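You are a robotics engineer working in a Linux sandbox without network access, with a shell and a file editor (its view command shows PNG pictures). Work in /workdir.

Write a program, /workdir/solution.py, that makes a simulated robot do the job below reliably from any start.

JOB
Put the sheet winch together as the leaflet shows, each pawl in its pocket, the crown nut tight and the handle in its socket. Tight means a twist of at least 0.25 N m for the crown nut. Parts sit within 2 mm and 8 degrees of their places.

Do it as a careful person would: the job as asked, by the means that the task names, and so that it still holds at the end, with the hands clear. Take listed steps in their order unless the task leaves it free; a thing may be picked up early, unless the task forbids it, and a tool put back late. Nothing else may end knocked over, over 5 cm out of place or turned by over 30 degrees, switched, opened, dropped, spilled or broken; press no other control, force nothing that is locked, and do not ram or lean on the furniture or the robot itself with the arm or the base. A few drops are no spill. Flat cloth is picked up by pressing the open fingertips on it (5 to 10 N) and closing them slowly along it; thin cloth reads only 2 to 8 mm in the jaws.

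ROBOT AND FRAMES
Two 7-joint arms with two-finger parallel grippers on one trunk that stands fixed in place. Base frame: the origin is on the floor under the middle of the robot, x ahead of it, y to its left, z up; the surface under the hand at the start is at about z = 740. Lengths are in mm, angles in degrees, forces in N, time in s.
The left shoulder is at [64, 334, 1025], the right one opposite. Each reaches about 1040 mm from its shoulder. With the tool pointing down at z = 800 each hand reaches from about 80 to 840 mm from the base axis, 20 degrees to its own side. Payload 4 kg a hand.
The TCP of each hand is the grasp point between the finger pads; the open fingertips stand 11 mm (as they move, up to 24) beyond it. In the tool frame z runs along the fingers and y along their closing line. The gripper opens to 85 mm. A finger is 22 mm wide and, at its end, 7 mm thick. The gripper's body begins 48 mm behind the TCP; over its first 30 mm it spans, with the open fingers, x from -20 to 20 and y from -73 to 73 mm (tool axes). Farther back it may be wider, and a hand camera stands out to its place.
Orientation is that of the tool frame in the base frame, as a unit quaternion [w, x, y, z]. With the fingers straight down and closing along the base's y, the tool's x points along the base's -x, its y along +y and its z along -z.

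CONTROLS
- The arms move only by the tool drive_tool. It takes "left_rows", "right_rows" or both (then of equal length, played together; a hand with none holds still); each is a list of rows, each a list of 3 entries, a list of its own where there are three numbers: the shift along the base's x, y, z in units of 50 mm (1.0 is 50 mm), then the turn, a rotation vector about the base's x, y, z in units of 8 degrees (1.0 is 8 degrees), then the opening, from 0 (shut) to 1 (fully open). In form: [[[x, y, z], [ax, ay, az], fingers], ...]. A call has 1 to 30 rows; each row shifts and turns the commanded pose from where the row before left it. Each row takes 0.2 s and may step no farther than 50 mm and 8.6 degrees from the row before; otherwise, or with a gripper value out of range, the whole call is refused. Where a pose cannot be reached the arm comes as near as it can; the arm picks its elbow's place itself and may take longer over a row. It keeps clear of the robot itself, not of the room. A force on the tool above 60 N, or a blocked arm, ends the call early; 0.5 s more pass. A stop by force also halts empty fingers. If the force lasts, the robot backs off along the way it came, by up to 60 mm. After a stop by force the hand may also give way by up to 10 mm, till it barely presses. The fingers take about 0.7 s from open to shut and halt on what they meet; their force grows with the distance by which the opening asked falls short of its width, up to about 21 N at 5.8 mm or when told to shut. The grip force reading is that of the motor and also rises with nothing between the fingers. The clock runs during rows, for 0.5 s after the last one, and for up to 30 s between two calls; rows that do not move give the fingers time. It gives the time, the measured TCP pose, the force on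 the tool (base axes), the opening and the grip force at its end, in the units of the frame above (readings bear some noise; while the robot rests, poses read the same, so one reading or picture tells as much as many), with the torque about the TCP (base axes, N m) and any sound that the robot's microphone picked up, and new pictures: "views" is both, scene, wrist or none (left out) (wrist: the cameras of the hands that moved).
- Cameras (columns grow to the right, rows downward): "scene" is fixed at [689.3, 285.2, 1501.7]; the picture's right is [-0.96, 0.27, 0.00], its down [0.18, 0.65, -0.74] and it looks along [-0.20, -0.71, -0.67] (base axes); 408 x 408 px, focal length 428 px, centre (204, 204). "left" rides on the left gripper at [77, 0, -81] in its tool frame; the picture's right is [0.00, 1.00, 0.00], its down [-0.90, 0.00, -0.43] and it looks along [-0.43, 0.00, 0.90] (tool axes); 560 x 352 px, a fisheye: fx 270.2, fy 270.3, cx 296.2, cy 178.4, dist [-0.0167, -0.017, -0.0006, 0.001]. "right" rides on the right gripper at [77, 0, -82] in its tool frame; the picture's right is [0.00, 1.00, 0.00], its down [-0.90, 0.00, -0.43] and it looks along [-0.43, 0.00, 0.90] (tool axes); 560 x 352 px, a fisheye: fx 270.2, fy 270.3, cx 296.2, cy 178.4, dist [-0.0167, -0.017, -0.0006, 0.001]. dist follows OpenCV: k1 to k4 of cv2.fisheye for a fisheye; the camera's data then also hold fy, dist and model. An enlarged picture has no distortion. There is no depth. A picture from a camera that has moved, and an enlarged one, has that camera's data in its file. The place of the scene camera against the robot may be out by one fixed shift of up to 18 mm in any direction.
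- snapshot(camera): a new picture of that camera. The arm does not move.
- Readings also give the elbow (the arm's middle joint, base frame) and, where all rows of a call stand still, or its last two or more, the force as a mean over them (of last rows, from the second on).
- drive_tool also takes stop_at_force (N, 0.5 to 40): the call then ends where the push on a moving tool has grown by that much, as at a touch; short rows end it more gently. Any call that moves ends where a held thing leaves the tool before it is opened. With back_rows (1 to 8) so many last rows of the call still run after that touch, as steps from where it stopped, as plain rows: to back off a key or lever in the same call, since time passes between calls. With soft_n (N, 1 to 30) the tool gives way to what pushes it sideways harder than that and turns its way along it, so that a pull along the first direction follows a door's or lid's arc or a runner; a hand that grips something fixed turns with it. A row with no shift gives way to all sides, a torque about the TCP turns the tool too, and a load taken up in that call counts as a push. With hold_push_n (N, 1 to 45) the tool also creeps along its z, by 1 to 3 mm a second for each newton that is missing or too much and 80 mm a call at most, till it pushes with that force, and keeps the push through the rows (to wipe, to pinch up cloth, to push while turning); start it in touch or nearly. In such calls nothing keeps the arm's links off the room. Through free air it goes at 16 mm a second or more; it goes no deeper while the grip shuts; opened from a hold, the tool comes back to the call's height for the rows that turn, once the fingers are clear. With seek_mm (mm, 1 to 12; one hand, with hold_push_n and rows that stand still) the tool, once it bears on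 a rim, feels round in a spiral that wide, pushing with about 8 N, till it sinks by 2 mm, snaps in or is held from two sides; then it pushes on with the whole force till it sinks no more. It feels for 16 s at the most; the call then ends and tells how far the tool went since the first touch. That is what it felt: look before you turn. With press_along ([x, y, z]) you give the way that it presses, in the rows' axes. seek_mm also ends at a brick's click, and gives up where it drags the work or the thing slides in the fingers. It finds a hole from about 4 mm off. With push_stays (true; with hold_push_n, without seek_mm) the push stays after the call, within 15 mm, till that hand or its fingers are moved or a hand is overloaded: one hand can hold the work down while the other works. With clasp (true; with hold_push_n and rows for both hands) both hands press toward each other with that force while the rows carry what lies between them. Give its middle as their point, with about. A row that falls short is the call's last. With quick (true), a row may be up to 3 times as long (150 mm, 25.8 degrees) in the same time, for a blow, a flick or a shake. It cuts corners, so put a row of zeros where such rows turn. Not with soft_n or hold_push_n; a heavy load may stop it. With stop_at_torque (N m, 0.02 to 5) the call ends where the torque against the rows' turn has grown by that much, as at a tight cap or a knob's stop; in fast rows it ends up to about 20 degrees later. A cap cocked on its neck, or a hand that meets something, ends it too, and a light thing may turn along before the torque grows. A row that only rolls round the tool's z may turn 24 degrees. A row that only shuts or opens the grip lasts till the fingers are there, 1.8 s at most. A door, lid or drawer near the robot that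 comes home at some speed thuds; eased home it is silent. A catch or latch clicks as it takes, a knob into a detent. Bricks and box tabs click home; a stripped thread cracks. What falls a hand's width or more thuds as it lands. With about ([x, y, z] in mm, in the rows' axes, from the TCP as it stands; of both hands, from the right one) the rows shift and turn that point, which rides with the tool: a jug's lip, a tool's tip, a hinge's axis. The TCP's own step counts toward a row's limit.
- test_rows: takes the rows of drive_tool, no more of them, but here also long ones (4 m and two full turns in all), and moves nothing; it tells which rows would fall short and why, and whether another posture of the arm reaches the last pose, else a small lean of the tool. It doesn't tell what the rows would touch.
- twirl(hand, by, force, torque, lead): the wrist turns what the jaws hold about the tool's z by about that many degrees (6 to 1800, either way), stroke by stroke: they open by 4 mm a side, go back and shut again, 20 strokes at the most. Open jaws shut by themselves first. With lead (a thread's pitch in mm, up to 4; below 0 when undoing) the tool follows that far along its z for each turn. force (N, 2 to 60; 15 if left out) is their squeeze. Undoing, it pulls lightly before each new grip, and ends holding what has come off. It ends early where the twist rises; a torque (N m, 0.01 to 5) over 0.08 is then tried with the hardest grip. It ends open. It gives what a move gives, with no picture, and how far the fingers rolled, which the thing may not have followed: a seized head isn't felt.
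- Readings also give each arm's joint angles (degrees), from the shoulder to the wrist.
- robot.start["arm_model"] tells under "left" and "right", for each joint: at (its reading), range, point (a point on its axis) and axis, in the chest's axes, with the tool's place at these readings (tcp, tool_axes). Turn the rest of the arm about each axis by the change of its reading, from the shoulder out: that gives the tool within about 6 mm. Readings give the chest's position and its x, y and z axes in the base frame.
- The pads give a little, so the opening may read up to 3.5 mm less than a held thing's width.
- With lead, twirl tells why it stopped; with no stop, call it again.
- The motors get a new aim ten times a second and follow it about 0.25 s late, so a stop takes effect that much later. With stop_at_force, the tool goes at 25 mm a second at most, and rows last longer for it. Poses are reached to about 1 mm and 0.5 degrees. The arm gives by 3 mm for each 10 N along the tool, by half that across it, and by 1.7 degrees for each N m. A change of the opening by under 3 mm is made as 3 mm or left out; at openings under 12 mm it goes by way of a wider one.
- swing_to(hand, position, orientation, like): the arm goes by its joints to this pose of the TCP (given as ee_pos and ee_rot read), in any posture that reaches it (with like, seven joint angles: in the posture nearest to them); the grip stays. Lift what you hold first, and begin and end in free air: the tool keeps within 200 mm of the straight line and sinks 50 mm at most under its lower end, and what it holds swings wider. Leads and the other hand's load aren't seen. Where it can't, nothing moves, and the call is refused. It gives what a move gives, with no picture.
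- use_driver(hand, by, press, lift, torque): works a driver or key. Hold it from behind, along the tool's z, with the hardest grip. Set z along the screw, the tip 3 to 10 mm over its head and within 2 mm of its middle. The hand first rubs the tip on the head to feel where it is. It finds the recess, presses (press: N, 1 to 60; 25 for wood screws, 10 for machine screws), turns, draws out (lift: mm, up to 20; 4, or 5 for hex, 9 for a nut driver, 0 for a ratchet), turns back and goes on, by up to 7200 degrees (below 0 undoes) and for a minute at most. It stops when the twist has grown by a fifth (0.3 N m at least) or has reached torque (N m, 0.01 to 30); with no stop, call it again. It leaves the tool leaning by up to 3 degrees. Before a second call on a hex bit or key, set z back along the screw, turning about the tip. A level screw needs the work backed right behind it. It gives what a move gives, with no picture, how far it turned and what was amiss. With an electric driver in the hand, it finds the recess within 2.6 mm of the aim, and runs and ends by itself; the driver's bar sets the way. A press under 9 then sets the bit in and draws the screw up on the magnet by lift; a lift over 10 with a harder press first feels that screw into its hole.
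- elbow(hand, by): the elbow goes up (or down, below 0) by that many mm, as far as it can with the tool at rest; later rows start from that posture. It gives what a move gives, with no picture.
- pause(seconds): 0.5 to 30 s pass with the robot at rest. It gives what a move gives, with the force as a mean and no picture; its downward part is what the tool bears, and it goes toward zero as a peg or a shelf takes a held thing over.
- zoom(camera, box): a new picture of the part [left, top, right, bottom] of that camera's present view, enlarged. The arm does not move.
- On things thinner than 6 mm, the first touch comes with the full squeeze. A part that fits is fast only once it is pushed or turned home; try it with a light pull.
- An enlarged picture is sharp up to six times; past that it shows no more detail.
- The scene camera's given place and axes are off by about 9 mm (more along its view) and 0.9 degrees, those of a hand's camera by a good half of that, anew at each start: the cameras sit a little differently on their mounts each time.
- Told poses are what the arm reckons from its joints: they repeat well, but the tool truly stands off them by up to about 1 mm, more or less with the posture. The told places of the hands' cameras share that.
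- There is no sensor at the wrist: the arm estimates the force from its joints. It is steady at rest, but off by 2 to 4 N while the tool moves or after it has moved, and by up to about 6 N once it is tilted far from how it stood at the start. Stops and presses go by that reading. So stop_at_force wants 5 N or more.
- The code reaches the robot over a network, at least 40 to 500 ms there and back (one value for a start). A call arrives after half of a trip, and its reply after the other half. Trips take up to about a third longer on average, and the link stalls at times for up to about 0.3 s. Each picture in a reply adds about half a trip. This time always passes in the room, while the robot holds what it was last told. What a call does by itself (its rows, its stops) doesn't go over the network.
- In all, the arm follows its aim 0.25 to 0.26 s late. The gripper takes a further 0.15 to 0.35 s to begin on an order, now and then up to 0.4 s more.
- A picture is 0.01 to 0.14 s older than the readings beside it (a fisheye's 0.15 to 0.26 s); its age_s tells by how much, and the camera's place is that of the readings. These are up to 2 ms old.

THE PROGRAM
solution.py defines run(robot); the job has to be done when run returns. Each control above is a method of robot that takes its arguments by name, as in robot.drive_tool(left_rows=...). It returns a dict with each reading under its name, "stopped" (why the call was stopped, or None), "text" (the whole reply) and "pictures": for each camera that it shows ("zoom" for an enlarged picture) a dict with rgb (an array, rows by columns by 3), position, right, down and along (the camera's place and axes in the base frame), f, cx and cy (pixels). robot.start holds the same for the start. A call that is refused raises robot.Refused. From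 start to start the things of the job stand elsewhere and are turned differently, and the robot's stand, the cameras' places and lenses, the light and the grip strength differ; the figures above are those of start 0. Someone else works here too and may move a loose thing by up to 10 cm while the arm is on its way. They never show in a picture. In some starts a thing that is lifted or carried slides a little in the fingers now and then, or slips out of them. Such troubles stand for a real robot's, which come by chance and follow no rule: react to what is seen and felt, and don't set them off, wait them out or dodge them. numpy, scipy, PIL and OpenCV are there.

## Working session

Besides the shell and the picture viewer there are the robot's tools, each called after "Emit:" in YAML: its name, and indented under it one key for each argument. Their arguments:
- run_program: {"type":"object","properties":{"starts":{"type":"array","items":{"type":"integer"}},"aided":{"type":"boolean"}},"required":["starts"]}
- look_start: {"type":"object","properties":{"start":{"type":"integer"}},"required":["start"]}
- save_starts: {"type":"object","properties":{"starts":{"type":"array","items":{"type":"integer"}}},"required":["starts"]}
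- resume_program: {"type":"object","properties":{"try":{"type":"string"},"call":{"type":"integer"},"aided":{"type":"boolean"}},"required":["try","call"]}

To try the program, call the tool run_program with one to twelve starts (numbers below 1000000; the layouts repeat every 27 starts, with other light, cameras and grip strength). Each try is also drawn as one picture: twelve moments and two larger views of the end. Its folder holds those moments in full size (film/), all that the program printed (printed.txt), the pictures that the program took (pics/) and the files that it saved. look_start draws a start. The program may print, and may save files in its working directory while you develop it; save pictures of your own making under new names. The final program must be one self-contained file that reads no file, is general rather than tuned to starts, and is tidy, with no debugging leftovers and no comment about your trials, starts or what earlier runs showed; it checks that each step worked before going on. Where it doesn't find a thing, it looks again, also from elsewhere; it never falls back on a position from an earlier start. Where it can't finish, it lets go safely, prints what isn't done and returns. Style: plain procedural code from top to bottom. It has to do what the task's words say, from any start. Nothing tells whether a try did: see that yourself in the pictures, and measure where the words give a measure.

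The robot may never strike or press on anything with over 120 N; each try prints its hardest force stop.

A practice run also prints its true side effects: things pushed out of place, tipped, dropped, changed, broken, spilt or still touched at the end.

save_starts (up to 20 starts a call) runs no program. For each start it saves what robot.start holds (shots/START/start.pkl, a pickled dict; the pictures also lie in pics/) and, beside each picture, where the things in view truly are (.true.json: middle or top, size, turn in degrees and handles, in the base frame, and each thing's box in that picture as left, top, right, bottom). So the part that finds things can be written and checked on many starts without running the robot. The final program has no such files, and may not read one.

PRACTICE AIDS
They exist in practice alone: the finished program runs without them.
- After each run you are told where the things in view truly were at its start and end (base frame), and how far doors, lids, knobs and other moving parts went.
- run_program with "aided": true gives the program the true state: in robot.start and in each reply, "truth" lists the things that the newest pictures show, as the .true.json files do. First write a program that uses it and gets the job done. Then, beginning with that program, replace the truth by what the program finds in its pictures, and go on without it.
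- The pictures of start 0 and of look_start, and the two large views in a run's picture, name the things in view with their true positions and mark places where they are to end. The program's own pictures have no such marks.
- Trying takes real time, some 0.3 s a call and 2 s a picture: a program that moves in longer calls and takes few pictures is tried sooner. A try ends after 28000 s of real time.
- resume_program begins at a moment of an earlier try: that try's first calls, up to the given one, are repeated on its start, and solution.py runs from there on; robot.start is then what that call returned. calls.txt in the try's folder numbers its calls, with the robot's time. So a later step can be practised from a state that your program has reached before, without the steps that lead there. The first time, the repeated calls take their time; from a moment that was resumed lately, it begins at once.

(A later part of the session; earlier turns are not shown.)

```bash
cd /workdir && cat dev/s5_motion.py dev/s6_find.py
```

```text
# ---------------------------------------------------------------- moving the arms

class Trouble(Exception):
    """A step did not go as it should."""


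OPEN = 85.2
AT_EASE = [-60, 12, 0, 83, 0, 85, 0]
CAMERA = frame([76.9, 0, -81.5], turn(-25.49 * Y) @ turn(90 * Z))


def make_hand(start, name):
    model = start["arm_model"][name]
    shoulder, elbow, wrist = np.array(model["point"])[[1, 3, 5]]
    return SimpleNamespace(name=name, shoulder=np.r_[model["point"][0][:2], shoulder[2]] + start["chest position"],
                           links=(size(elbow - shoulder), size(wrist - elbow), size(model["tcp"] - wrist)),
                           roll_sign=-np.sign(np.dot(model["axis"][6], model["tool_axes"][2])),
                           lens=start["pictures"][name], mount=np.eye(4), calibrated=False, offset=np.zeros(3),
                           reading_offset=np.zeros(3), opening=OPEN, load=None, shunned=[])


def note(job, reply):
    """Take over the readings of a reply."""
    for hand in job.hands:
        axes = Rotation.from_quat(np.roll(reply[hand.name + "_ee_rot"], -1)).as_matrix()
        hand.reading = np.array(reply[hand.name + "_ee_pos"])
        hand.tool = frame(hand.reading + hand.reading_offset + hand.offset, axes)
        hand.width = reply[hand.name + "_gripper_width"]
        hand.joints = np.array(reply[hand.name + "_joint angles"])
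        hand.elbow = np.array(reply[hand.name + "_elbow"])
    return reply


def posture(hand, tools):
    """For tool poses, with the elbow on top: the arm's stretch (mm), its three wrist angles and the elbow's place."""
    upper, fore, last = hand.links
    x, y, z, place = np.moveaxis(tools[..., :3, :], -1, 0)
    wrist = place - last * z - hand.shoulder
    stretch, out = size(wrist), unit(wrist)
    side = unit(np.cross(Z, out))
    ahead = np.clip((stretch ** 2 + fore ** 2 - upper ** 2) / (2 * stretch * fore), -1, 1)[..., None]
    forearm = ahead * out - np.sqrt(1 - ahead ** 2) * np.cross(out, side)
    twist = np.degrees(np.arctan2(np.sum(z * side, -1), np.sum(z * np.cross(side, forearm), -1)))
    roll = np.degrees(np.arctan2(np.sum(forearm * y, -1), np.sum(forearm * x, -1)))
    return stretch, twist, angle_between(forearm, z), roll, hand.shoulder + wrist - fore * forearm


def spare(hand, tools):
    """How far tool poses stay from each limit of the arm: 1 is ample, 0 the least to plan with, -0.5 the stop."""
    stretch, twist, bend, roll, _ = posture(hand, tools)
    return np.array([(hand.links[0] + hand.links[1] - 8 - stretch) / 15, (stretch - 275) / 30, (110 - abs(twist)) / 30,
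                     (bend - 15) / 12, (114 - bend) / 6, (166 - abs(roll)) / 20])


def strain(hand, tools):
    """How awkward tool poses are: about 0 at ease, 1 near a limit, infinite beyond; more near poses that failed."""
    left = spare(hand, tools)
    cost = np.where(left.min(0) > 0, np.exp(-np.maximum(left, 0)).sum(0), np.inf)
    for failed in hand.shunned:
        cost = cost + 4 * np.exp(-np.sum(((tools - failed) / [0.7, 0.7, 0.7, 120]) ** 2, (-1, -2)))
    return cost


def glide(hand, start, goal, step):
    """Poses on the straight way to the goal, eased in and out; the tool rolls the way round that its last joint allows."""
    lean = turn_between(start[:3, 2], goal[:3, 2])
    short = bearing((turn(lean) @ start[:3, :3]).T @ goal[:3, 0])
    for roll in (short, short - np.copysign(360, short)):
        count = int(max(size(goal[:3, 3] - start[:3, 3]), np.hypot(size(lean), roll) * 5.5) / step) + 3
        pace = np.minimum(np.minimum(np.arange(count), np.arange(count)[::-1]) + 0.5, 2)
        share = np.r_[0, np.cumsum(pace)] / pace.sum()
        poses = frame(start[:3, 3] + times(share, goal[:3, 3] - start[:3, 3]),
                      turn(times(share, lean)) @ start[:3, :3] @ turn(times(share * roll, Z)))
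        rolls = np.r_[hand.roll_sign * hand.joints[6] if start is hand.tool else 0, posture(hand, poses)[3]]
        if abs(np.unwrap(rolls, period=360)[-1]) < 180 or abs(short) < 10:
            break
    return poses[1:]


def route(job, hand, goal):
    """Corners of a way to a tool pose on which the hand and its load stay clear of everything, or None."""
    def room(poses, floor=0):
        places = swept(poses, points)
        return np.minimum(tree.query(places, distance_upper_bound=23)[0], places[..., 2] - job.table - floor).min(-1)

    def free(first, last, least, floor=0):
        poses = glide(hand, first, last, 14)
        need = np.minimum(least + 0.1 * size(poses[:, :3, 3] - first[:3, 3]), 22)
        return ((spare(hand, poses) > limit).all()
                and all((room(poses[k::5], floor) >= need[k::5]).all() for k in range(min(5, len(poses)))))

    def ways_out(end):
        aside = np.r_[[[0, 0]], circle(35, corners=8), circle(90, corners=16), circle(180, corners=8)]
        places = end[:3, 3] + [[x, y, z] for z in (0, 30, 60, 100, 150, 220) for x, y in aside]
        swing = bearing(places - hand.shoulder) - bearing(end[:3, 3] - hand.shoulder)
        poses = frame(places, turn(times(swing, Z)) @ end[:3, :3])
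        poses = [pose for pose in poses[(spare(hand, poses) > limit + 0.1).all(0)] if room(pose, 85) >= 22]
        least = max(min(room(end), 22) - 3, 0)
        return poses, lru_cache(None)(lambda k: free(end, poses[k], min(least, 8)))

    def connect(first, last, depth):
        (outs, out_free), (ins, in_free) = ways_out(first), ways_out(last)
        pairs = sorted(itertools.product(range(len(outs)), range(len(ins))), key=lambda pair: (
            size(np.diff(np.array([first, outs[pair[0]], ins[pair[1]], last])[:, :3, 3], axis=0)) @ [1.5, 1, 1.5]))
        for tried, (i, j) in enumerate((i, j) for i, j in pairs if out_free(i) and in_free(j)):
            if tried % (1 + tried // 30) == 0 and free(outs[i], ins[j], 22, 75):
                return [first, outs[i], ins[j], last]
        for i, j in job.chance.permutation([(i, j) for i, j in pairs if out_free(i) and in_free(j)])[:4 * depth]:
            between = connect(outs[i], ins[j], depth - 1)
            if between:
                return [first, *between, last]
        return None

    tree, points = cKDTree(cloud(located(job)), balanced_tree=False), gripper(round(max(hand.width, hand.opening))).points
    if hand.load:
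        points = np.r_[points, moved(hand.hold, surface(hand.load.kind.shape, 8))]
    limit = np.minimum(np.minimum(spare(hand, hand.tool), spare(hand, goal)), 0)[:, None] - 0.2
    corners = connect(hand.tool, goal, 1)
    return corners and ([pose for before, pose in zip(corners, corners[1:]) if not np.allclose(before, pose)] or [goal])


def still(hand, count):
    return [[[0, 0, 0], [0, 0, 0], float(hand.opening / OPEN)]] * count


def rows_along(hand, corners, step):
    poses = [hand.tool]
    for corner in corners:
        poses.extend(glide(hand, poses[-1], corner, step))
    return [[((after[:3, 3] - before[:3, 3]) / 50).tolist(), (turn_vector(after[:3, :3] @ before[:3, :3].T) / 8).tolist(),
             float(hand.opening / OPEN)] for before, after in zip(poses, poses[1:])]


def play(job, hand, rows, **options):
    """Run rows and see that the load is still there. Tells why the arm stopped early, if it did."""
    for first in range(0, len(rows), 30):
        reply = note(job, job.robot.drive_tool(**{hand.name + "_rows": rows[first:first + 30]}, **options))
        if hand.load and ("left the tool" in str(reply["stopped"]) or hand.width < hand.grip_width / 2):
            thing, hand.load = hand.load, None
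            thing.last = (hand.tool @ hand.hold)[:3, 3]
            raise Trouble("the %s slipped out of the fingers" % thing.kind.name)
        if reply["stopped"]:
            return reply["stopped"]
    return None


def creep(job, hand, corners, step=5, force=8):
    """Move gently and stop at a touch. Tells how far the tool stays from the end."""
    play(job, hand, rows_along(hand, corners, step) + still(hand, 1), stop_at_force=force)
    return size(hand.tool[:3, 3] - corners[-1][:3, 3])


def set_fingers(job, hand, opening):
    hand.opening = min(opening, OPEN)
    play(job, hand, still(hand, 5))


def try_to_go(job, hand, goal, then=()):
    """Go to a pose round all that is known, if the arm can get there and on to the further poses."""
    if size(posture(hand, hand.tool)[4] - hand.elbow) > 90:
        with suppress(job.robot.Refused):
            note(job, job.robot.elbow(hand=hand.name, by=float(posture(hand, hand.tool)[4][2] - hand.elbow[2] + 10)))
    corners = route(job, hand, goal)
    DEBUG("route", hand, goal, corners)  # DEV
    if corners is None:
        return False
    trials = (rows_along(hand, [*corners, *then], step) for step in itertools.count(45, 15))
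    if "fall short" in job.robot.test_rows(**{hand.name + "_rows": next(rows for rows in trials if len(rows) <= 30)})["text"]:
        return False
    rows = rows_along(hand, corners, 36 if hand.load else 45) + still(hand, 2)
    for row in [] if hand.load or len(corners) < 2 else rows[:len(rows_along(hand, corners[:1], 45))]:
        row[2] = float(np.clip(hand.width / OPEN, 0, 1))
    stopped = play(job, hand, rows)
    if stopped:
        hand.shunned.append(goal)
        raise Trouble("the %s hand was stopped: %s" % (hand.name, stopped))
    return size(hand.tool[:3, 3] - goal[:3, 3]) < 6


def park(job, hand):
    """Bring the hand out to its own side, with the arm at ease."""
    way = turn(np.sign(hand.shoulder[1]) * 60 * Z)
    goal = frame(hand.shoulder + way @ [400, 0, 75], way @ turn(180 * X))
    if size(hand.tool[:3, 3] - goal[:3, 3]) > 20:
        above = [frame(np.r_[hand.tool[:2, 3] + share * (hand.shoulder - hand.tool[:3, 3])[:2], goal[2, 3]], hand.tool[:3, :3])
                 for share in (0.1, 0.3, -0.2)]
        if not any(try_to_go(job, hand, pose) for pose in [goal, *above]) and hand.tool[2, 3] < job.table + 260:
            raise Trouble("the %s hand cannot get clear" % hand.name)
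    if size(hand.tool[:3, 3] - goal[:3, 3]) > 20 or abs(hand.joints - AT_EASE).max() > 45:
        note(job, job.robot.swing_to(hand=hand.name, position=goal[:3, 3].tolist(), like=AT_EASE,
                                     orientation=np.roll(Rotation.from_matrix(goal[:3, :3]).as_quat(), 1).tolist()))


def travel(job, hand, goal, then=()):
    """Bring the tool to a pose, with the other hand out of the way."""
    park(job, next(other for other in job.hands if other is not hand))
    if try_to_go(job, hand, goal, then):
        return
    if abs(hand.joints[2]) > 45:
        park(job, hand)
        if try_to_go(job, hand, goal, then):
            return
    hand.shunned.append([goal, *then][-1])
    raise Trouble("the %s hand cannot get there" % hand.name)


# ---------------------------------------------------------------- taking pictures

def zoom_box(hand, points):
    """The square of the hand's fisheye picture that holds the points."""
    lens, local = hand.lens, moved(inverse(hand.tool @ CAMERA @ hand.mount), points)
    angle = np.minimum(np.arctan2(size(local[:, :2]), local[:, 2]), 1.4)[:, None]
    angle = angle * np.polyval([*lens["dist"][::-1], 1], angle ** 2)
    limit = np.array(lens["rgb"].shape[1::-1])
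    pixels = np.clip(unit(local[:, :2]) * angle * [lens["f"], lens["fy"]] + [lens["cx"], lens["cy"]], 0, limit)
    half = int(np.clip(np.ptp(pixels, axis=0).max() / 2, 55, limit[1] / 2 - 1))
    middle = np.clip((pixels.min(0) + pixels.max(0)) / 2, half, limit - half).astype(int)
    return np.r_[middle - half, middle + half].tolist()


def look(job, hand, points=None):
    """A view of the points, or of all that lies ahead of the fingers. The camera's told place is finer than the
    reading of the tool's pose, so it is taken over."""
    middle = int(hand.lens["cx"])
    boxes = [[middle + left, top, middle + left + 134, top + 134] for left in (-195, -67, 61) for top in (0, 124)]
    view = make_view([job.robot.zoom(camera=hand.name, box=box)["pictures"]["zoom"]
                      for box in (boxes if points is None else [zoom_box(hand, points)])])
    view.told = frame(hand.offset) @ view.pose
    view.pose, hand.tool = view.told @ hand.mount, view.told @ inverse(CAMERA)
    hand.reading_offset = hand.tool[:3, 3] - hand.offset - hand.reading
    view.covers = [(gripper(round(hand.width)).shape, hand.tool)]
    return view


def go_to_view(job, hand, target, distance, wish, heading=None):
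    """Bring the hand's camera to look at a point, as nearly as possible from the wished direction."""
    axes = leaning_axes(20, 10, 60)
    tools = frame(target + distance * axes[:, :, 2], axes @ turn(170 * X)) @ inverse(CAMERA @ hand.mount)
    cost = angle_between(axes[:, :, 2], wish) / 10 + abs(posture(hand, tools)[3]) / 100
    if heading is not None:
        cost += angle_between(tools[:, :3, 1], np.cross(heading, Z)) / 20
    tree, hand.opening = cKDTree(cloud(located(job))[::5]), OPEN
    for _ in range(5):
        total = cost + 2 * strain(hand, tools)
        for tool in tools[np.argsort(total)[:np.isfinite(total).sum()]]:
            if tree.query(moved(tool, gripper(OPEN).points), distance_upper_bound=40)[0].min() > 35:
                with suppress(Trouble):
                    return travel(job, hand, tool)
                break
    raise Trouble("the %s hand cannot look there" % hand.name)


# ---------------------------------------------------------------- finding things

def grid_of(xs, ys):
    return np.array([[x, y, 0.0] for x in xs for y in ys])


def nearest_hand(job, point):
    return min(job.hands, key=lambda hand: size(hand.shoulder - point) - 120 * hand.calibrated)


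def base_in(job, view, area, yaws, cell):
    """The best fit of the base in a view, and its score."""
    kind = job.base.kind
    peaks = rough_poses(kind, resting(kind, [Z], yaws), [(view, trace_edges(view))], area, job.table, cell, 40 * cell)
    fits = [best_fit(kind.shape, pose, [view], covers_of(job, job.base), 6, (30, 30, 5, 1, 1, 3), 6)
            for pose in best_apart(kind, peaks, 4)]
    return max(fits, key=lambda fit: fit[1], default=(None, 0))


def outlooks(job):
    """Wide views: first from the fixed camera, then from the hands all round the robot."""
    height, width = job.robot.start["pictures"]["scene"]["rgb"].shape[:2]
    boxes = np.array([[x, y, x + 0.52, y + 0.52] for x in (0, 0.48) for y in (0, 0.48)]) * [width, height, width, height]
    yield make_view([job.robot.zoom(camera="scene", box=box)["pictures"]["zoom"] for box in boxes.astype(int).tolist()])
    for angle in (0, 30, 60, -30, -60):
        target = turn(angle * Z) @ [620, 0, job.table]
        hand = nearest_hand(job, target)
        go_to_view(job, hand, target, 480, Z, turn(angle * Z) @ X)
        yield look(job, hand)


def find_base(job):
    """Roughly find the base. The racks beside it tell which of its four sides is the front."""
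    def merit(pose):
        return (best_fit(job.racks.kind.shape, pose, [view], [], 10, (9, 9, 9, 1, 1, 2), 4)[1]
                + 0.15 * pose[:2, 0] @ unit(pose[:2, 3]))

    for view in outlooks(job):
        pose, score = base_in(job, view, grid_of(range(0, 1001, 100), range(-1000, 1001, 100)), range(0, 90, 5), 5)
        DEBUG("view", "base", view, job.base.kind, pose, score)  # DEV
        if score > FOUND:
            job.base.pose = job.racks.pose = max(pose @ job.base.kind.twins, key=merit)
            job.heading = bearing(job.base.pose[:3, 0])
            return
    raise Trouble("the winch's base was not found")


def solve_mount(shape, views, fits):
    """How the camera sits against its told place so that all views show the base in one level pose; that pose; and
    the largest disagreement that is left (mm)."""
    def poses(v):
        return frame(v[:3], turn(v[3:6])), frame(v[6:9]) @ fits[0] @ spun(v[9:])

    def misfit(v):
        mount, pose = poses(v)
        seen = [moved(view.told @ mount @ inverse(view.pose) @ fit, points) for view, fit in zip(views, fits)]
        return np.r_[(seen - moved(pose, points)).ravel(), v[:3] / 15, v[3:6] / 1.5, 3000 * pose[2, :2]]

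    points = shape.middle + 70 * np.r_[np.eye(3), -np.eye(3)]
    solution = least_squares(misfit, np.zeros(12))
    return *poses(solution.x), abs(solution.fun[:-8]).max()


def calibrate(job, hand):
    """Measure how the hand's camera sits, from views of the base. The first hand also fixes where the base is."""
    views, fits = [], []
    for angle in () if hand.calibrated else (-90, 0, 90, 45, -45, -120, 120):
        middle = moved(job.base.pose, 55 * Z)
        go_to_view(job, hand, middle, 300, turn(angle * Z) @ unit((hand.shoulder - middle) * [1, 1, 0]) * 0.8 + Z)
        view = look(job, hand, middle + 110 * SIDES)
        pose, score = base_in(job, view, middle + grid_of((-50, 0, 50), (-50, 0, 50)), [job.heading], 2.5)
        DEBUG("view", "calibrate", view, job.base.kind, pose, score)  # DEV
        if score > FOUND:
            views, fits = views[-2:] + [view], fits[-2:] + [pose]
        if len(views) < 3:
            continue
        mount, pose, disagreement = solve_mount(job.base.kind.shape, views, fits)
        DEBUG("mount", mount[:3, 3], turn_vector(mount[:3, :3]), pose[:3, 3], disagreement)  # DEV
        if disagreement < 1.5:
            if not any(other.calibrated for other in job.hands):
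                job.base.pose = job.racks.pose = pose
                job.table, job.heading = pose[2, 3], bearing(pose[:3, 0])
            hand.mount, hand.offset, hand.calibrated = mount, job.base.pose[:3, 3] - pose[:3, 3], True
            hand.tool = frame(hand.offset) @ hand.tool
            break
    if not hand.calibrated:
        raise Trouble("the %s camera does not see the base well" % hand.name)


def review(job, views):
    """Bring the loose things that the views should show up to date; those that are gone count as lost."""
    for thing in loose(job):
        middle, covers = middle_of(thing), covers_of(job, thing)
        if sum(pick_pixels(view.seen, project(view, middle)) and in_sight(view.pose[:3, 3], middle[None], covers + view.covers)[0]
               for view in views) >= 2:
            pose, score = close_fit(job, thing, thing.pose, views, 2)
            DEBUG("review", thing.kind, pose, score, 0)  # DEV
            if score > least_score(thing.kind, pose):
                thing.pose = pose
            else:
                lose(thing)


def survey(job):
    """Look over the whole bench, each time from somewhat different places, and find what is missing."""
    shift = turn(137 * job.surveys * Z) @ [70 * bool(job.surveys), 0, 0]
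    stations, views = list(moved(job.base.pose, grid_of((-70, 180), (-390, -130, 130, 390)) + shift)), []
    job.surveys += 1
    shares = [(hand, [station for station in stations if nearest_hand(job, station) is hand]) for hand in job.hands]
    for hand, share in sorted(shares, key=lambda pair: size(pair[0].tool[:3, 3] - job.base.pose[:3, 3])):
        while share:
            station = share.pop(int(np.argmin(size(share - hand.tool[:3, 3]))))
            with suppress(Trouble):
                calibrate(job, hand)
                go_to_view(job, hand, station, 400, Z, job.base.pose[:3, 0])
                views.append(look(job, hand))
    review(job, views)
    search(job, views, moved(job.base.pose, grid_of(range(-200, 351, 25), range(-520, 521, 25))), 2 * (job.surveys > 1))


def views_round(job, target, radius, slope):
    """Three views of a spot from different sides."""
    hand, views = nearest_hand(job, target), []
    calibrate(job, hand)
    for angle in np.array([-100, 0, 100]) + job.chance.uniform(-30, 30):
        go_to_view(job, hand, target, 330, turn(angle * Z) @ unit((hand.shoulder - target) * [1, 1, 0]) * slope + Z)
        views.append(look(job, hand, target + radius * SIDES))
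    return views


def search_round(job, spot):
    spot = np.r_[spot[:2], job.table + 15]
    views = views_round(job, spot, 150, 0.5)
    review(job, views)
    search(job, views, spot + grid_of(range(-120, 121, 40), range(-120, 121, 40)), 2)
```

```bash
cd /workdir && cat dev/s7_plan.py dev/debug.py
```

```text
# ---------------------------------------------------------------- choosing how to hold a thing

APPROACH, RETREAT, PUSH = 65, 35, 45


def drawn_back(tools, distance):
    return tools @ frame(-distance * Z)


def opening_for(width):
    return min(width + 10, OPEN)


def grasps(kind, grip):
    """The tool poses (in the kind's frame) that take a grip well enough without touching the part elsewhere, and
    what each costs."""
    if grip.grasps is None:
        leans = [*range(-180, 180, 15), -5, 5, -7.5, 7.5, -10, 10, -22, 22, -112, 112]
        side, lean, depth, aside = np.array(list(itertools.product(
            (1, -1), leans, (-2, 0, 1.7, 3, 4.5, 7, 10, 14), (0, -4, 4, -7, 7, -9, 9)))).T
        y = times(side, grip.line)
        z = turn(lean[:, None] * y) @ -unit(grip.contact)
        x = np.cross(y, z)
        tools = frame(grip.point + (depth - finger_reach(grip.width))[:, None] * z + aside[:, None] * x, np.stack([x, y, z], -1))
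        stretch = times(np.linspace(-0.5, 0.5, 21), grip.contact)
        inside = (11 - abs(x @ stretch.T - aside[:, None])) / 6, (depth[:, None] - z @ stretch.T) / 3
        touch = np.clip(inside, 0, 1).prod(0).mean(1) * size(grip.contact)
        space, skin = hand_space(grip.width + 5, grip.width + 10, APPROACH), surface(kind.shape, 3)
        good = [k for k in np.flatnonzero(touch > min(3.2, 0.5 * size(grip.contact)))
                if gap(space, moved(inverse(tools[k]), skin)).min() > 1.4]
        cost = grip.cost + 14 / np.maximum(touch, 1) + abs(aside) / 25 + x @ grip.point / 100
        grip.grasps = tools[good], cost[good]
    return grip.grasps


def rise_to_clear(job, thing, pose):
    """How far a thing has to rise from a pose to be above all that stands within its outline."""
    hull, points = moved(pose, thing.kind.hull), cloud(located(job, thing))
    sides = ConvexHull(hull[:, :2]).equations
    within = (points[:, :2] @ sides[:, :2].T + sides[:, 2]).max(1) < 3
    return max(points[within, 2].max(initial=0) - hull[:, 2].min(), 8) + 12


def crowding(room):
    return np.where(room > 1.2, 7 / np.maximum(room, 1) ** 2, np.inf)


def stop_options(job, hand, width, holds, back, poses, extras, rises):
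    """One end of a carry: the tool at each pose of the thing (rows) with each hold (columns), and the cost so far."""
    tools = poses[:, None] @ holds
    corners = np.concatenate([solid.reshape(-1, 3) for w in (width, opening_for(width)) for solid in hand_solids(w)])
    corners = np.r_[corners, corners * [1, -1, 1]]
    corners = corners[ConvexHull(corners).vertices].astype(np.float32)
    lowest = (tools[..., 2, :3].astype(np.float32) @ corners.T + np.minimum(corners[:, 2], 0) / 15).min(-1)
    cost = (np.reshape(extras, (-1, 1)) + crowding(tools[..., 2, 3] + lowest - job.table + 1.4)
            + (angle_between(tools[..., :3, 2], -Z) / 55) ** 2)
    alive = np.isfinite(cost)
    raised = frame(times(np.broadcast_to(np.reshape(rises, (-1, 1)), cost.shape)[alive], Z)) @ tools[alive]
    cost[alive] += np.max([strain(hand, stop) for stop in (tools[alive], drawn_back(tools[alive], back), raised)], axis=0)
    space = hand_space(width, opening_for(width), back, back == APPROACH and width < 30)
    return SimpleNamespace(tools=tools, plain=cost, cost=cost.copy(), space=space)


def cheapest(costs, ends, points, bound):
    """The best hold and its row at each end, if it costs less than the bound. The room round the hand is measured
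    only for the best so far; the nearest point found there is then held against all the other options."""
    while True:
        total = costs + sum(end.cost.min(0) for end in ends)
        if total.min(initial=np.inf) >= bound:
            return None
        column = total.argmin()
        rows = [end.cost[:, column].argmin() for end in ends]
        for end, row in zip(ends, rows):
            local = moved(inverse(end.tools[row, column]), points)
            near = np.flatnonzero((abs(local[:, 0]) < 125) & (abs(local[:, 1]) < 100) & (local[:, 2] < 40))
            rooms = np.array([gap([piece], local[near]) for piece in end.space])
            if rooms.min(initial=99) < 10:
                piece, nearest = np.unravel_index(rooms.argmin(), rooms.shape)
                alive = np.isfinite(end.cost) & (total < bound)
                tools = end.tools[alive]
                room = gap([end.space[piece]], np.einsum("ni,nij->nj", points[near[nearest]] - tools[:, :3, 3], tools[:, :3, :3]))
                end.cost[alive] = np.maximum(end.cost[alive], end.plain[alive] + crowding(room))
        cost = costs[column] + sum(end.cost[row, column] for end, row in zip(ends, rows))
        if cost < min(total[column] + 0.25, bound):
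            return cost, column, rows


def plan_carry(job, thing, places):
    """The hand and the grasp (on one of the thing's twin poses) to carry it to one of the places, or None."""
    best, kind, points = None, thing.kind, cloud(located(job, thing))
    twins = thing.pose @ spun(kind.round * bearing(thing.pose[2]) * Z) @ kind.twins
    twins, rise = twins[twins[:, 2, 2] > twins[:, 2, 2].max() - 1], rise_to_clear(job, thing, thing.pose)
    for grip, hand in itertools.product([grip for grip in kind.grips if grip.exact or not places.exact], job.hands):
        holds, costs = grasps(kind, grip)
        usable = np.flatnonzero(np.isfinite(stop_options(job, hand, grip.width, holds, APPROACH, twins, 0, rise).cost).any(0))
        usable = usable[np.argsort(costs[usable] + job.chance.uniform(0, 4, len(usable)))[:150000 // len(places.poses)]]
        ends = [stop_options(job, hand, grip.width, holds[usable], *end)
                for end in ((APPROACH, twins, 0, rise), (RETREAT, places.poses, places.extras, places.rises))]
        change = 2 * (not hand.calibrated) + size(hand.tool[:3, 3] - job.base.pose[:3, 3]) / 2000
        found = cheapest(costs[usable] + change, ends, points, best.cost if best else np.inf)
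        if found:
            cost, column, rows = found
            best = SimpleNamespace(cost=cost, hand=hand, width=grip.width, pose=twins[rows[0]], place=rows[1],
                                   grasp=holds[usable[column]])
    DEBUG("plan", job, thing, places, best)  # DEV
    return best


def plan_put(job, hand, places, favourite):
    """Which of the places suits the load as it now sits in the fingers."""
    extras = places.extras + 2.0 * (np.arange(len(places.poses)) != favourite)
    end = stop_options(job, hand, hand.grip_width, inverse(hand.hold)[None], RETREAT, places.poses, extras, places.rises)
    found = cheapest(np.zeros(1), [end], cloud(located(job)), np.inf)
    return found[2][0] if found else None


def plan_push(job, thing):
    """The hand and the pose of its shut fingers from which to push a thing into the open, and the way; or None."""
    own, others, middle = cloud([thing])[:-1], cloud(located(job, thing)), moved(thing.pose, thing.kind.weight)
    floor, others = max(own[:, 2].min(), job.table), others[size(others - middle) < 400]
    tree, ways = cKDTree(others[others[:, 2] > floor + 2]), turn(times(range(0, 360, 20), Z)) @ X
    rooms = tree.query(own + times([12, 25, PUSH], ways)[:, :, None], distance_upper_bound=40)[0].min(2, initial=40)
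    merits = rooms[-1] - 50 * ways @ unit(middle * [1, 1, 0]) + job.chance.uniform(0, 8, len(ways))
    axes = leaning_axes(30, 15, 45) @ turn(180 * X)
    holds = drawn_back(frame(times(abs(axes[:, 2, :2]) @ [11, 8], Z), axes), finger_reach(0))
    for way, room in zip(ways[np.argsort(-merits)], rooms.min(0)[np.argsort(-merits)]):
        lane = own[abs((own - middle) @ np.cross(Z, way)) < 8]
        tips = np.array([np.r_[(middle + (((lane[lane[:, 2] > z] - middle) @ way).min() - behind) * way)[:2], z]
                         for z in floor + np.array([1.5, 4, 9, 14, 20, 30]) if z < lane[:, 2].max() - 1 for behind in (14, 22)])
        if room < 1.5 or not len(tips) or not over_bench(job, middle + 2 * PUSH * way):
            continue
        points = np.vstack([own, *others - times([0, 20, PUSH], way)[:, None]])
        for hand in sorted(job.hands, key=lambda hand: size(hand.shoulder - middle)):
            end = stop_options(job, hand, 0, holds, RETREAT, frame(tips), (tips[:, 2] - floor) / 10, 0)
            found = cheapest(strain(hand, frame(PUSH * way) @ end.tools[0]), [end], points, np.inf)
            if found:
                return SimpleNamespace(hand=hand, tool=end.tools[found[2][0], found[1]], shift=frame(PUSH * way))
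    return None


def seat_places(job, thing, seat):
    """A part's seat in all its guises. A ring on the post may also be let go above its seat, to slide down; the handle
    may first go in pointing another way, to be taken again from above."""
    height = seat[2, 3] - job.table
    lifts = np.r_[0, 3, 4.5, np.arange(8, 112 - height, 8)] if len(thing.kind.twins) >= 24 else np.zeros(1)
    twins = thing.kind.twins[thing.kind.twins[:, 2, 2] > 0]
    if thing.kind.name == "handle":
        twins = spun(times(range(0, 360, 45), Z))
    poses = (frame(times(lifts, Z))[:, None] @ seat @ twins).reshape(-1, 4, 4)
    lifts, final = np.repeat(lifts, len(twins)), thing.kind.round | (np.arange(len(poses)) == 0)
    return SimpleNamespace(poses=poses, final=final, extras=lifts / 18 + 5 * ~final,
                           rises=rise_to_clear(job, thing, seat) - lifts, exact=True)


def free_places(job, thing):
    """Poses on free spots of the bench: better those from which the thing settles upright, and turned like the
    seat that is to be filled."""
    kind, bench = thing.kind, job.base.pose
    ups = (np.r_[kind.rests, distinct(SIDES, kind.twins, 14)] @ kind.twins[:, :3, :3]).transpose(1, 0, 2)
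    ups = ups[np.arange(len(ups)), ups[..., 2].round(3).argmax(1)]
    ends = toppled(kind, ups)
    extras = angle_between(ends @ kind.twins[:, :3, :3], Z).min(0) / 5 + (angle_between(ups, ends) / 14) ** 1.5
    kept = np.union1d(range(len(kind.rests)), np.argsort(extras)[:36])
    attitudes = np.concatenate([spun(times(range(0, 360, 30), Z)) @ resting(kind, [up], [0]) for up in ups[kept]])
    extras = (np.repeat(extras[kept], 12) + job.chance.uniform(0, 1, len(attitudes))
              + angle_between((bench @ attitudes)[:, :3, 1], job.seat[:3, 1]) / 60)
    free = np.zeros((241, 101), np.uint8)
    free[14:-14, 2:-8] = 1
    taken = np.round((moved(inverse(bench), cloud(located(job)))[:, :2] + [200, 600]) / 5).astype(int)
    free[np.clip(taken[:, 1], 0, 240), np.clip(taken[:, 0], 0, 100)] = 0
    distance = 5 * cv2.distanceTransform(free, cv2.DIST_L2, 5)
    spots = grid_of(range(-130, 260, 25), range(-450, 451, 25))
    outline = swept(attitudes, surface(kind.shape, 16))[..., :2]
    room = np.array([pick_pixels(distance, (outline + spot[:2] + [200, 600]) / 5).min(1) for spot in spots])
    far = np.max([size(moved(bench, spots) - hand.shoulder) for hand in job.hands], axis=0)
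    cost = np.where(room > 9, 6 * np.exp(-room / 25), 99) + (far / 150 + job.chance.uniform(0, 0.7, len(spots)))[:, None]
    chosen = np.array([(cost + 99 * (side * spots[:, 1:2] < 0)).argmin(0) for side in (1, -1)])
    extras = (extras + np.take_along_axis(cost, chosen, 0)).ravel()
    poses = (bench @ frame(spots[chosen]) @ attitudes).reshape(-1, 4, 4)[extras < 99]
    return SimpleNamespace(poses=poses, extras=extras[extras < 99], rises=np.full(len(poses), 30.0), exact=False)


import time as _time, pickle as _pickle, builtins as _builtins, traceback as _tb
np.set_printoptions(precision=1, suppress=True, linewidth=250)
_D = SimpleNamespace(log=None, t0=_time.time(), n=0, calls=0, t=0, troubles=0, first=0)
def _say(*a):
    if _D.log is None: _D.log = open('log.txt', 'w')
    _builtins.print('%4d c%d t%d' % (_time.time() - _D.t0, _D.calls, _D.t), *[round(float(x), 2) if isinstance(x, (float, np.floating)) else x for x in a], file=_D.log, flush=True)
def print(*a):
    _say('PRINT', *a); _builtins.print(*a); _D.troubles += 4 if 'no ' in str(a) else 1
    if _D.troubles > LIMIT: raise KeyboardInterrupt
LIMIT, RESUME = 9, None
def _diff(kind, pose, ref): return moved(pose, kind.shape.middle) - moved(ref, kind.shape.middle), turn_vector(pose[:3, :3] @ ref[:3, :3].T)
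def DEBUG(what, *a):
    if what == 'fit': return
    if what in ('found', 'review'): return _say(what, a[0].name, moved(a[1], a[0].shape.middle), 'up', a[1][2, :3], a[2], a[3])
    if what == 'route': return a[2] is None and _say('NO ROUTE', a[0].name, a[0].tool[:3, 3], a[1][:3, 3], a[1][:3, 2])
    if what == 'step':
        _pickle.dump({k: ([(t.kind.name, t.pose, t.last, t.fixed) for t in v] if k == 'things' else v) for k, v in vars(a[0]).items() if k not in ('robot', 'base', 'racks')}, open('job%02d.pkl' % (a[1] + _D.first), 'wb'))
        return _say('STEP', a[1] + _D.first, a[2], __import__('resource').getrusage(0).ru_maxrss // 1024)
    if what == 'plan':
        job, thing, places, b = a
        if not b: return _say('NO PLAN', thing.kind.name, places.exact)
        p, q = b.pose @ b.grasp, places.poses[b.place] @ b.grasp
        return _say('plan' if places.exact else 'ASIDE', thing.kind.name, b.hand.name, 'cost', b.cost, 'w', b.width, 'lean %d %d' % (angle_between(p[:3, 2], -Z), angle_between(q[:3, 2], -Z)), 'hold', moved(inverse(b.grasp), thing.kind.shape.middle), 'at', p[:3, 3], 'to', places.poses[b.place][:3, 3], places.poses[b.place][2, :3])
    if what == 'view':
        tag, view, kind, pose, score = a[:5]; _D.n += 1; im = view.rgb[..., ::-1].copy()
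        if pose is not None:
            i = showing(view, kind.shape, pose, [])
            for u in project(view, moved(pose, kind.shape.points[i])): cv2.circle(im, tuple(int(x * 16) for x in u), 6, (255, 255, 0), -1, cv2.LINE_AA, 4)
        if len(a) > 6: _pickle.dump(dict(jpg=cv2.imencode('.jpg', view.rgb, [1, 97])[1], pose=view.pose, f=view.f, centre=view.centre, tool=view.covers[0][1], width=[h.width for h in a[6].hands], load=a[7] and a[7].grip_width, kind=kind.name, fit=pose, score=score, ref=a[5], things=[(t.kind.name, t.pose) for t in located(a[6])]), open('p%03d_%s.pkl' % (_D.n, tag), 'wb'))
        cv2.imwrite('v%03d_%s.jpg' % (_D.n, tag), im)
        return _say('v%03d' % _D.n, tag, kind.name, score, *(_diff(kind, pose, a[5]) if len(a) > 5 else [] if pose is None else [pose[:3, 3]]))
    _say(what, *a)
class _Robot:
    def __init__(s, r): s.r = r; s.start = r.start; s.Refused = r.Refused
    def __getattr__(s, name):
        def call(**k):
            try: r = getattr(s.r, name)(**k)
            except s.Refused as e: _say('REFUSED', name, e); raise
            _D.calls += 1; _D.t = r.get('t', _D.t)
            odd = [l for l in r.get('text', '').split('\n') if any(w in l for w in ('short', 'sound', 'heard', 'thud', 'click', 'crack', 'first touch'))]
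            if r.get('stopped') or odd or name in ('swing_to', 'elbow'): _say('call', name, r.get('stopped'), *odd)
            return r
        return call
_run = run
def run(robot):
    global persist
    if RESUME:
        import base64; n, state = RESUME[0], _pickle.loads(base64.b64decode(RESUME[1])); real, skip = persist, [1, 2, 3]; _D.first, _D.calls = n, RESUME[2]
        robot.start['pictures'] = dict(left=None, right=None)
        def persist(job, *a):
            if not skip: return real(job, *a)
            if skip.pop() == 1:
                for t, (_, t.pose, t.last, t.fixed) in zip(job.things, state.pop('things')): pass
                vars(job).update(state); note(job, robot.start); SEATS[:] = SEATS[n:]
            return True
    try: _run(_Robot(robot))
    except KeyboardInterrupt: _builtins.print('gave up (dev limit)')
    except Exception: _say('CRASH', _tb.format_exc()); _builtins.print('CRASH, see log.txt')
```

```bash
cd /workdir && sed -n 1,230p dev/s8_work.py
```

```text
# ---------------------------------------------------------------- picking and putting

CONFIRMED, TRUST = 0.19, 0.012


def around(thing, pose, margin):
    return (moved(pose, thing.kind.hull)[:, None] + margin * sphere(12)).reshape(-1, 3)


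def back_off(job, hand, opening):
    set_fingers(job, hand, opening)
    play(job, hand, rows_along(hand, [drawn_back(hand.tool, RETREAT)], 10) + still(hand, 2))


def pick_up(job, thing, plan):
    """Look at the thing from close by, grip it and lift it clear."""
    hand, kind = plan.hand, thing.kind
    calibrate(job, hand)
    hand.opening, tool = opening_for(plan.width), plan.pose @ plan.grasp
    travel(job, hand, drawn_back(tool, APPROACH), [tool])
    view = look(job, hand, around(thing, plan.pose, 12))
    pose, score = best_fit(kind.shape, plan.pose, [view], covers_of(job, thing), 3, (5, 5, 0.3, 0.6, 0.6, 5), 4, TRUST)
    DEBUG("view", "pick", view, kind, pose, score, plan.pose, job, None)  # DEV
    rise = rise_to_clear(job, thing, pose)
    lose(thing)
    hand.shunned.append(tool)
    kind.misses.append(thing.last)
    if score < CONFIRMED:
        raise Trouble("the %s is not where it was" % kind.name)
    tool = pose @ plan.grasp
    if creep(job, hand, [drawn_back(tool, 45), tool], force=10) < 3:
        set_fingers(job, hand, 0)
    DEBUG("grip", hand.width, plan.width, hand.tool[:3, 3] - tool[:3, 3])  # DEV
    if not -4 < hand.width - plan.width < 2:
        back_off(job, hand, opening_for(plan.width))
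        raise Trouble("the %s was not gripped" % kind.name)
    hand.shunned.pop()
    kind.misses.pop()
    hand.load, hand.hold, hand.grip_width = thing, inverse(hand.tool) @ pose, plan.width
    if creep(job, hand, [frame(rise * Z) @ hand.tool], force=18) > 5:
        creep(job, hand, [tool])
        hand.load = None
        hand.shunned.append(tool)
        back_off(job, hand, opening_for(plan.width))
        raise Trouble("the %s does not come up" % kind.name)


def align(job, view, covers, point):
    """Move the view so that the base shows where it is known to be. Gives the shift that this makes at a point."""
    pose, score = refine(job.base.kind.shape, job.base.pose, [view], covers, 1.5, (1, 1, 1, 0.1, 0.1, 0.1))
    correction = job.base.pose @ inverse(pose)
    shift = moved(correction, point) - point
    DEBUG("align", shift, score)  # DEV
    if score < FOUND or size(shift) > 4:
        return np.zeros(3)
    view.pose = correction @ view.pose
    return shift


def true_up(job, hand, covers):
    """See from the base where the hand truly is."""
    view = look(job, hand, moved(job.base.pose, grid_of((-70, 70), (-70, 70)) + 20 * Z))
    shift = align(job, view, covers_of(job, job.base) + covers, hand.tool[:3, 3])
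    hand.offset, hand.tool = hand.offset + shift, frame(shift) @ hand.tool


def slid_poses(hand, view):
    """Likely poses of a load that has slid or swung between the pads."""
    shape, pad = hand.load.kind.shape, frame((finger_reach(hand.grip_width) - 5) * Z)
    xx, xy, yy = cv2.split(view.energy / np.float32(4))
    headings = cv2.GaussianBlur(np.dstack([xx - yy, 2 * xy]) / (xx + yy + 40)[..., None], (0, 0), view.f / 130)
    shifts, peaks = grid_of(np.arange(-18, 19, 1.5), np.arange(-18, 19, 1.5)) @ hand.tool[:3, [0, 2, 1]].T, []
    for pose in hand.tool @ pad @ spun(times(range(-120, 121, 4), Y)) @ inverse(pad) @ hand.hold:
        index = showing(view, shape, pose, [])
        points = moved(pose, shape.points[index])
        angle = 2 * np.radians(bearing(project(view, moved(pose, (shape.points + shape.along)[index])) - project(view, points)))
        wanted = -np.c_[np.cos(angle), np.sin(angle)] * shape.length[index, None] / (shape.length[index].sum() + 60)
        merit = np.einsum("sni,ni->s", pick_pixels(headings, project(view, points + shifts[:, None])), wanted)
        peaks.append((merit.max(), frame(shifts[merit.argmax()]) @ pose))
    return [pose for _, pose in sorted(peaks, key=lambda peak: -peak[0])[:10]]


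def slack_in_grip(hand, pose):
    """How far a load at this pose would be from touching both pads."""
    tip, points = finger_reach(hand.grip_width), moved(inverse(hand.tool) @ pose, hand.load.kind.skin)
    beyond = np.maximum(abs(points[:, [0, 2]] - [0, tip - 19]) - [11, 19], 0)
    return max(np.hypot(size(beyond), 3 * (points[:, 1] - side * hand.grip_width / 2)).min() for side in (1, -1))


def measure_hold(job, hand, search=True):
    """See how the load sits in the fingers. Tells whether it could be made out."""
    def merit(fit):
        return (fit[1] - 0.05 * np.log1p(distance_between(shape, fit[0], pose))
                - 0.03 * max(slack_in_grip(hand, fit[0]) - 2, 0))

    shape, pose, covers = hand.load.kind.shape, hand.tool @ hand.hold, covers_of(job)
    view = look(job, hand, around(hand.load, pose, 12))
    best = best_fit(shape, pose, [view], covers, 3, (1.5, 1.5, 1.5, 2, 2, 2), 5, TRUST)
    DEBUG("view", "held", view, hand.load.kind, *best, pose, job, hand)  # DEV
    if search and (best[1] < FOUND + 0.15 or distance_between(shape, best[0], pose) > 1.5):
        view = look(job, hand, around(hand.load, pose, 15 + shape.radius / 2))
        slid = max((best_fit(shape, guess, [view], covers, 2, LOOSE, 1) for guess in slid_poses(hand, view)), key=merit)
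        slid = max(slid, best_fit(shape, slid[0], [view], covers, 3, LOOSE, 5), key=merit)
        if merit(slid) > max(merit(best) + 0.03 + hand.load.kind.leeway, 0.15):
            DEBUG("view", "slid", view, hand.load.kind, *slid, pose, job, hand)  # DEV
            best = slid
    if best[1] < CONFIRMED - hand.load.kind.leeway:
        return False
    hand.hold = inverse(hand.tool) @ best[0]
    return True


def load_shows(job, hand, tool):
    """Whether most of the load would be in sight of the camera at a tool pose."""
    return in_sight((tool @ CAMERA)[:3, 3], moved(tool @ hand.hold, hand.load.kind.hull), covers_of(job)).mean() > 0.4


def hold_over(job, hand, places, place):
    """Bring the load over one of the places, or just beside it, and check its hold there. Gives that place and the tool
    poses over it and at it."""
    for looks in range(4):
        tool = places.poses[place] @ inverse(hand.hold)
        if looks and (size(tool[:3, 3] - aim[:3, 3]) > 5 or size(turn_vector(tool[:3, :3] @ aim[:3, :3].T)) > 5):
            place = plan_put(job, hand, places, place)
            if place is None:
                break
            tool = places.poses[place] @ inverse(hand.hold)
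        elif looks:
            return place, frame(places.rises[place] * Z) @ tool, tool
        aim, over = tool, frame(places.rises[place] * Z) @ tool
        stops = frame(times([0, -35, 35], over[:3, 1] * [1, 1, 0])) @ over
        unclear = [not load_shows(job, hand, over) or hand.load.kind.name == "handle", 0.4, 0.4]
        stops = stops[np.argsort(strain(hand, stops) + 9 * np.array(unclear))]
        travel(job, hand, next((stop for stop in stops if route(job, hand, stop)), over), [over, tool])
        if not measure_hold(job, hand) and places.exact:
            break
        if places.exact:
            true_up(job, hand, [(hand.load.kind.shape, hand.tool @ hand.hold)])
    hand.shunned.append(aim)
    raise Trouble("the %s sits badly in the fingers" % hand.load.kind.name)


def release(job, hand):
    """Let go, opening wide if there is room for that, and draw back."""
    thing, hand.load, opening = hand.load, None, min(hand.grip_width + 30, OPEN)
    if (gap(hand_space(hand.grip_width, opening, RETREAT), moved(inverse(hand.tool), cloud(located(job)))).min() < 3
            or moved(hand.tool, gripper(round(opening)).points)[:, 2].min() < job.table + 3):
        opening = opening_for(hand.grip_width)
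    thing.pose = hand.tool @ hand.hold
    back_off(job, hand, opening)


def put_down(job, hand, places, place):
    thing = hand.load
    creep(job, hand, hold_over(job, hand, places, place)[1:], step=4, force=6)
    release(job, hand)
    search_round(job, middle_of(thing))


def push(job, thing, plan):
    hand, end = plan.hand, plan.shift @ plan.tool
    DEBUG("PUSH", thing.kind.name, hand.name, plan.tool[:3, 3], plan.tool[:3, 2], plan.shift[:3, 3])  # DEV
    calibrate(job, hand)
    hand.opening = 0
    travel(job, hand, drawn_back(plan.tool, RETREAT), [plan.tool, end])
    if creep(job, hand, [plan.tool]) > 3 or creep(job, hand, [end], force=10) > 20:
        hand.shunned.append(plan.tool)
    else:
        thing.pose = plan.shift @ thing.pose
    back_off(job, hand, 0)


def move_aside(job, thing):
    """Lay a thing on a free spot, as upright as can be, or else push it; then see what it has left behind.
    Tells whether there is a way to do so."""
    places, spot = free_places(job, thing), middle_of(thing)
    if plan := len(places.poses) and plan_carry(job, thing, places):
        pick_up(job, thing, plan)
        put_down(job, plan.hand, places, plan.place)
    elif plan := plan_push(job, thing):
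        push(job, thing, plan)
    else:
        return False
    search_round(job, spot)
    return True


def lies_at(kind, pose, place, slack):
    """Whether a pose is that place, give or take slack mm, and three times as many degrees."""
    off = inverse(place) @ pose
    askew = angle_between(off[:3, 2], Z) if kind.round else size(turn_vector(off[:3, :3]))
    return size(off[:2, 3]) < slack and abs(off[2, 3]) < slack and askew < 3 * slack


def insert(job, hand, places, place):
    """Lower the load into its place, feeling for the way in where it catches; let it go if it is seen to be in.
    Gives the place."""
    for _ in range(3):
        place, over, tool = hold_over(job, hand, places, place)
        creep(job, hand, [over, tool], step=4, force=7)
        for _ in range(2):
            if hand.tool[2, 3] - tool[2, 3] > 2.5:
                DEBUG("lowered", hand.tool[:3, 3] - tool[:3, 3])  # DEV
                play(job, hand, still(hand, 3), hold_push_n=8, seek_mm=3, press_along=[0, 0, -1])
                creep(job, hand, [frame((tool[2, 3] - hand.tool[2, 3]) * Z) @ hand.tool], step=4, force=9)
        if load_shows(job, hand, hand.tool):
            measure_hold(job, hand, False)
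        DEBUG("lowered", (hand.tool @ hand.hold - places.poses[place])[:3, 3])  # DEV
        if lies_at(hand.load.kind, hand.tool @ hand.hold, places.poses[place], 3.5):
            release(job, hand)
            return place
        creep(job, hand, [frame((over[2, 3] - hand.tool[2, 3]) * Z) @ hand.tool], force=20)
    raise Trouble("the %s does not go in" % hand.load.kind.name)


def go_over_post(job, height, opening):
    """Bring the handier hand over the post, pointing down. Gives that hand and its pose once lowered to the height."""
    tools = frame(np.r_[job.base.pose[:2, 3], height], turn(times(range(0, 360, 10), Z)) @ turn(180 * X))
    costs = np.array([strain(hand, tools) + strain(hand, drawn_back(tools, RETREAT)) for hand in job.hands])
    side, turned = np.unravel_index(costs.argmin(), costs.shape)
    hand, tool = job.hands[side], tools[turned]
    calibrate(job, hand)
    hand.opening = opening
    travel(job, hand, drawn_back(tool, RETREAT), [tool])
    return hand, tool


def press_handle(job):
```

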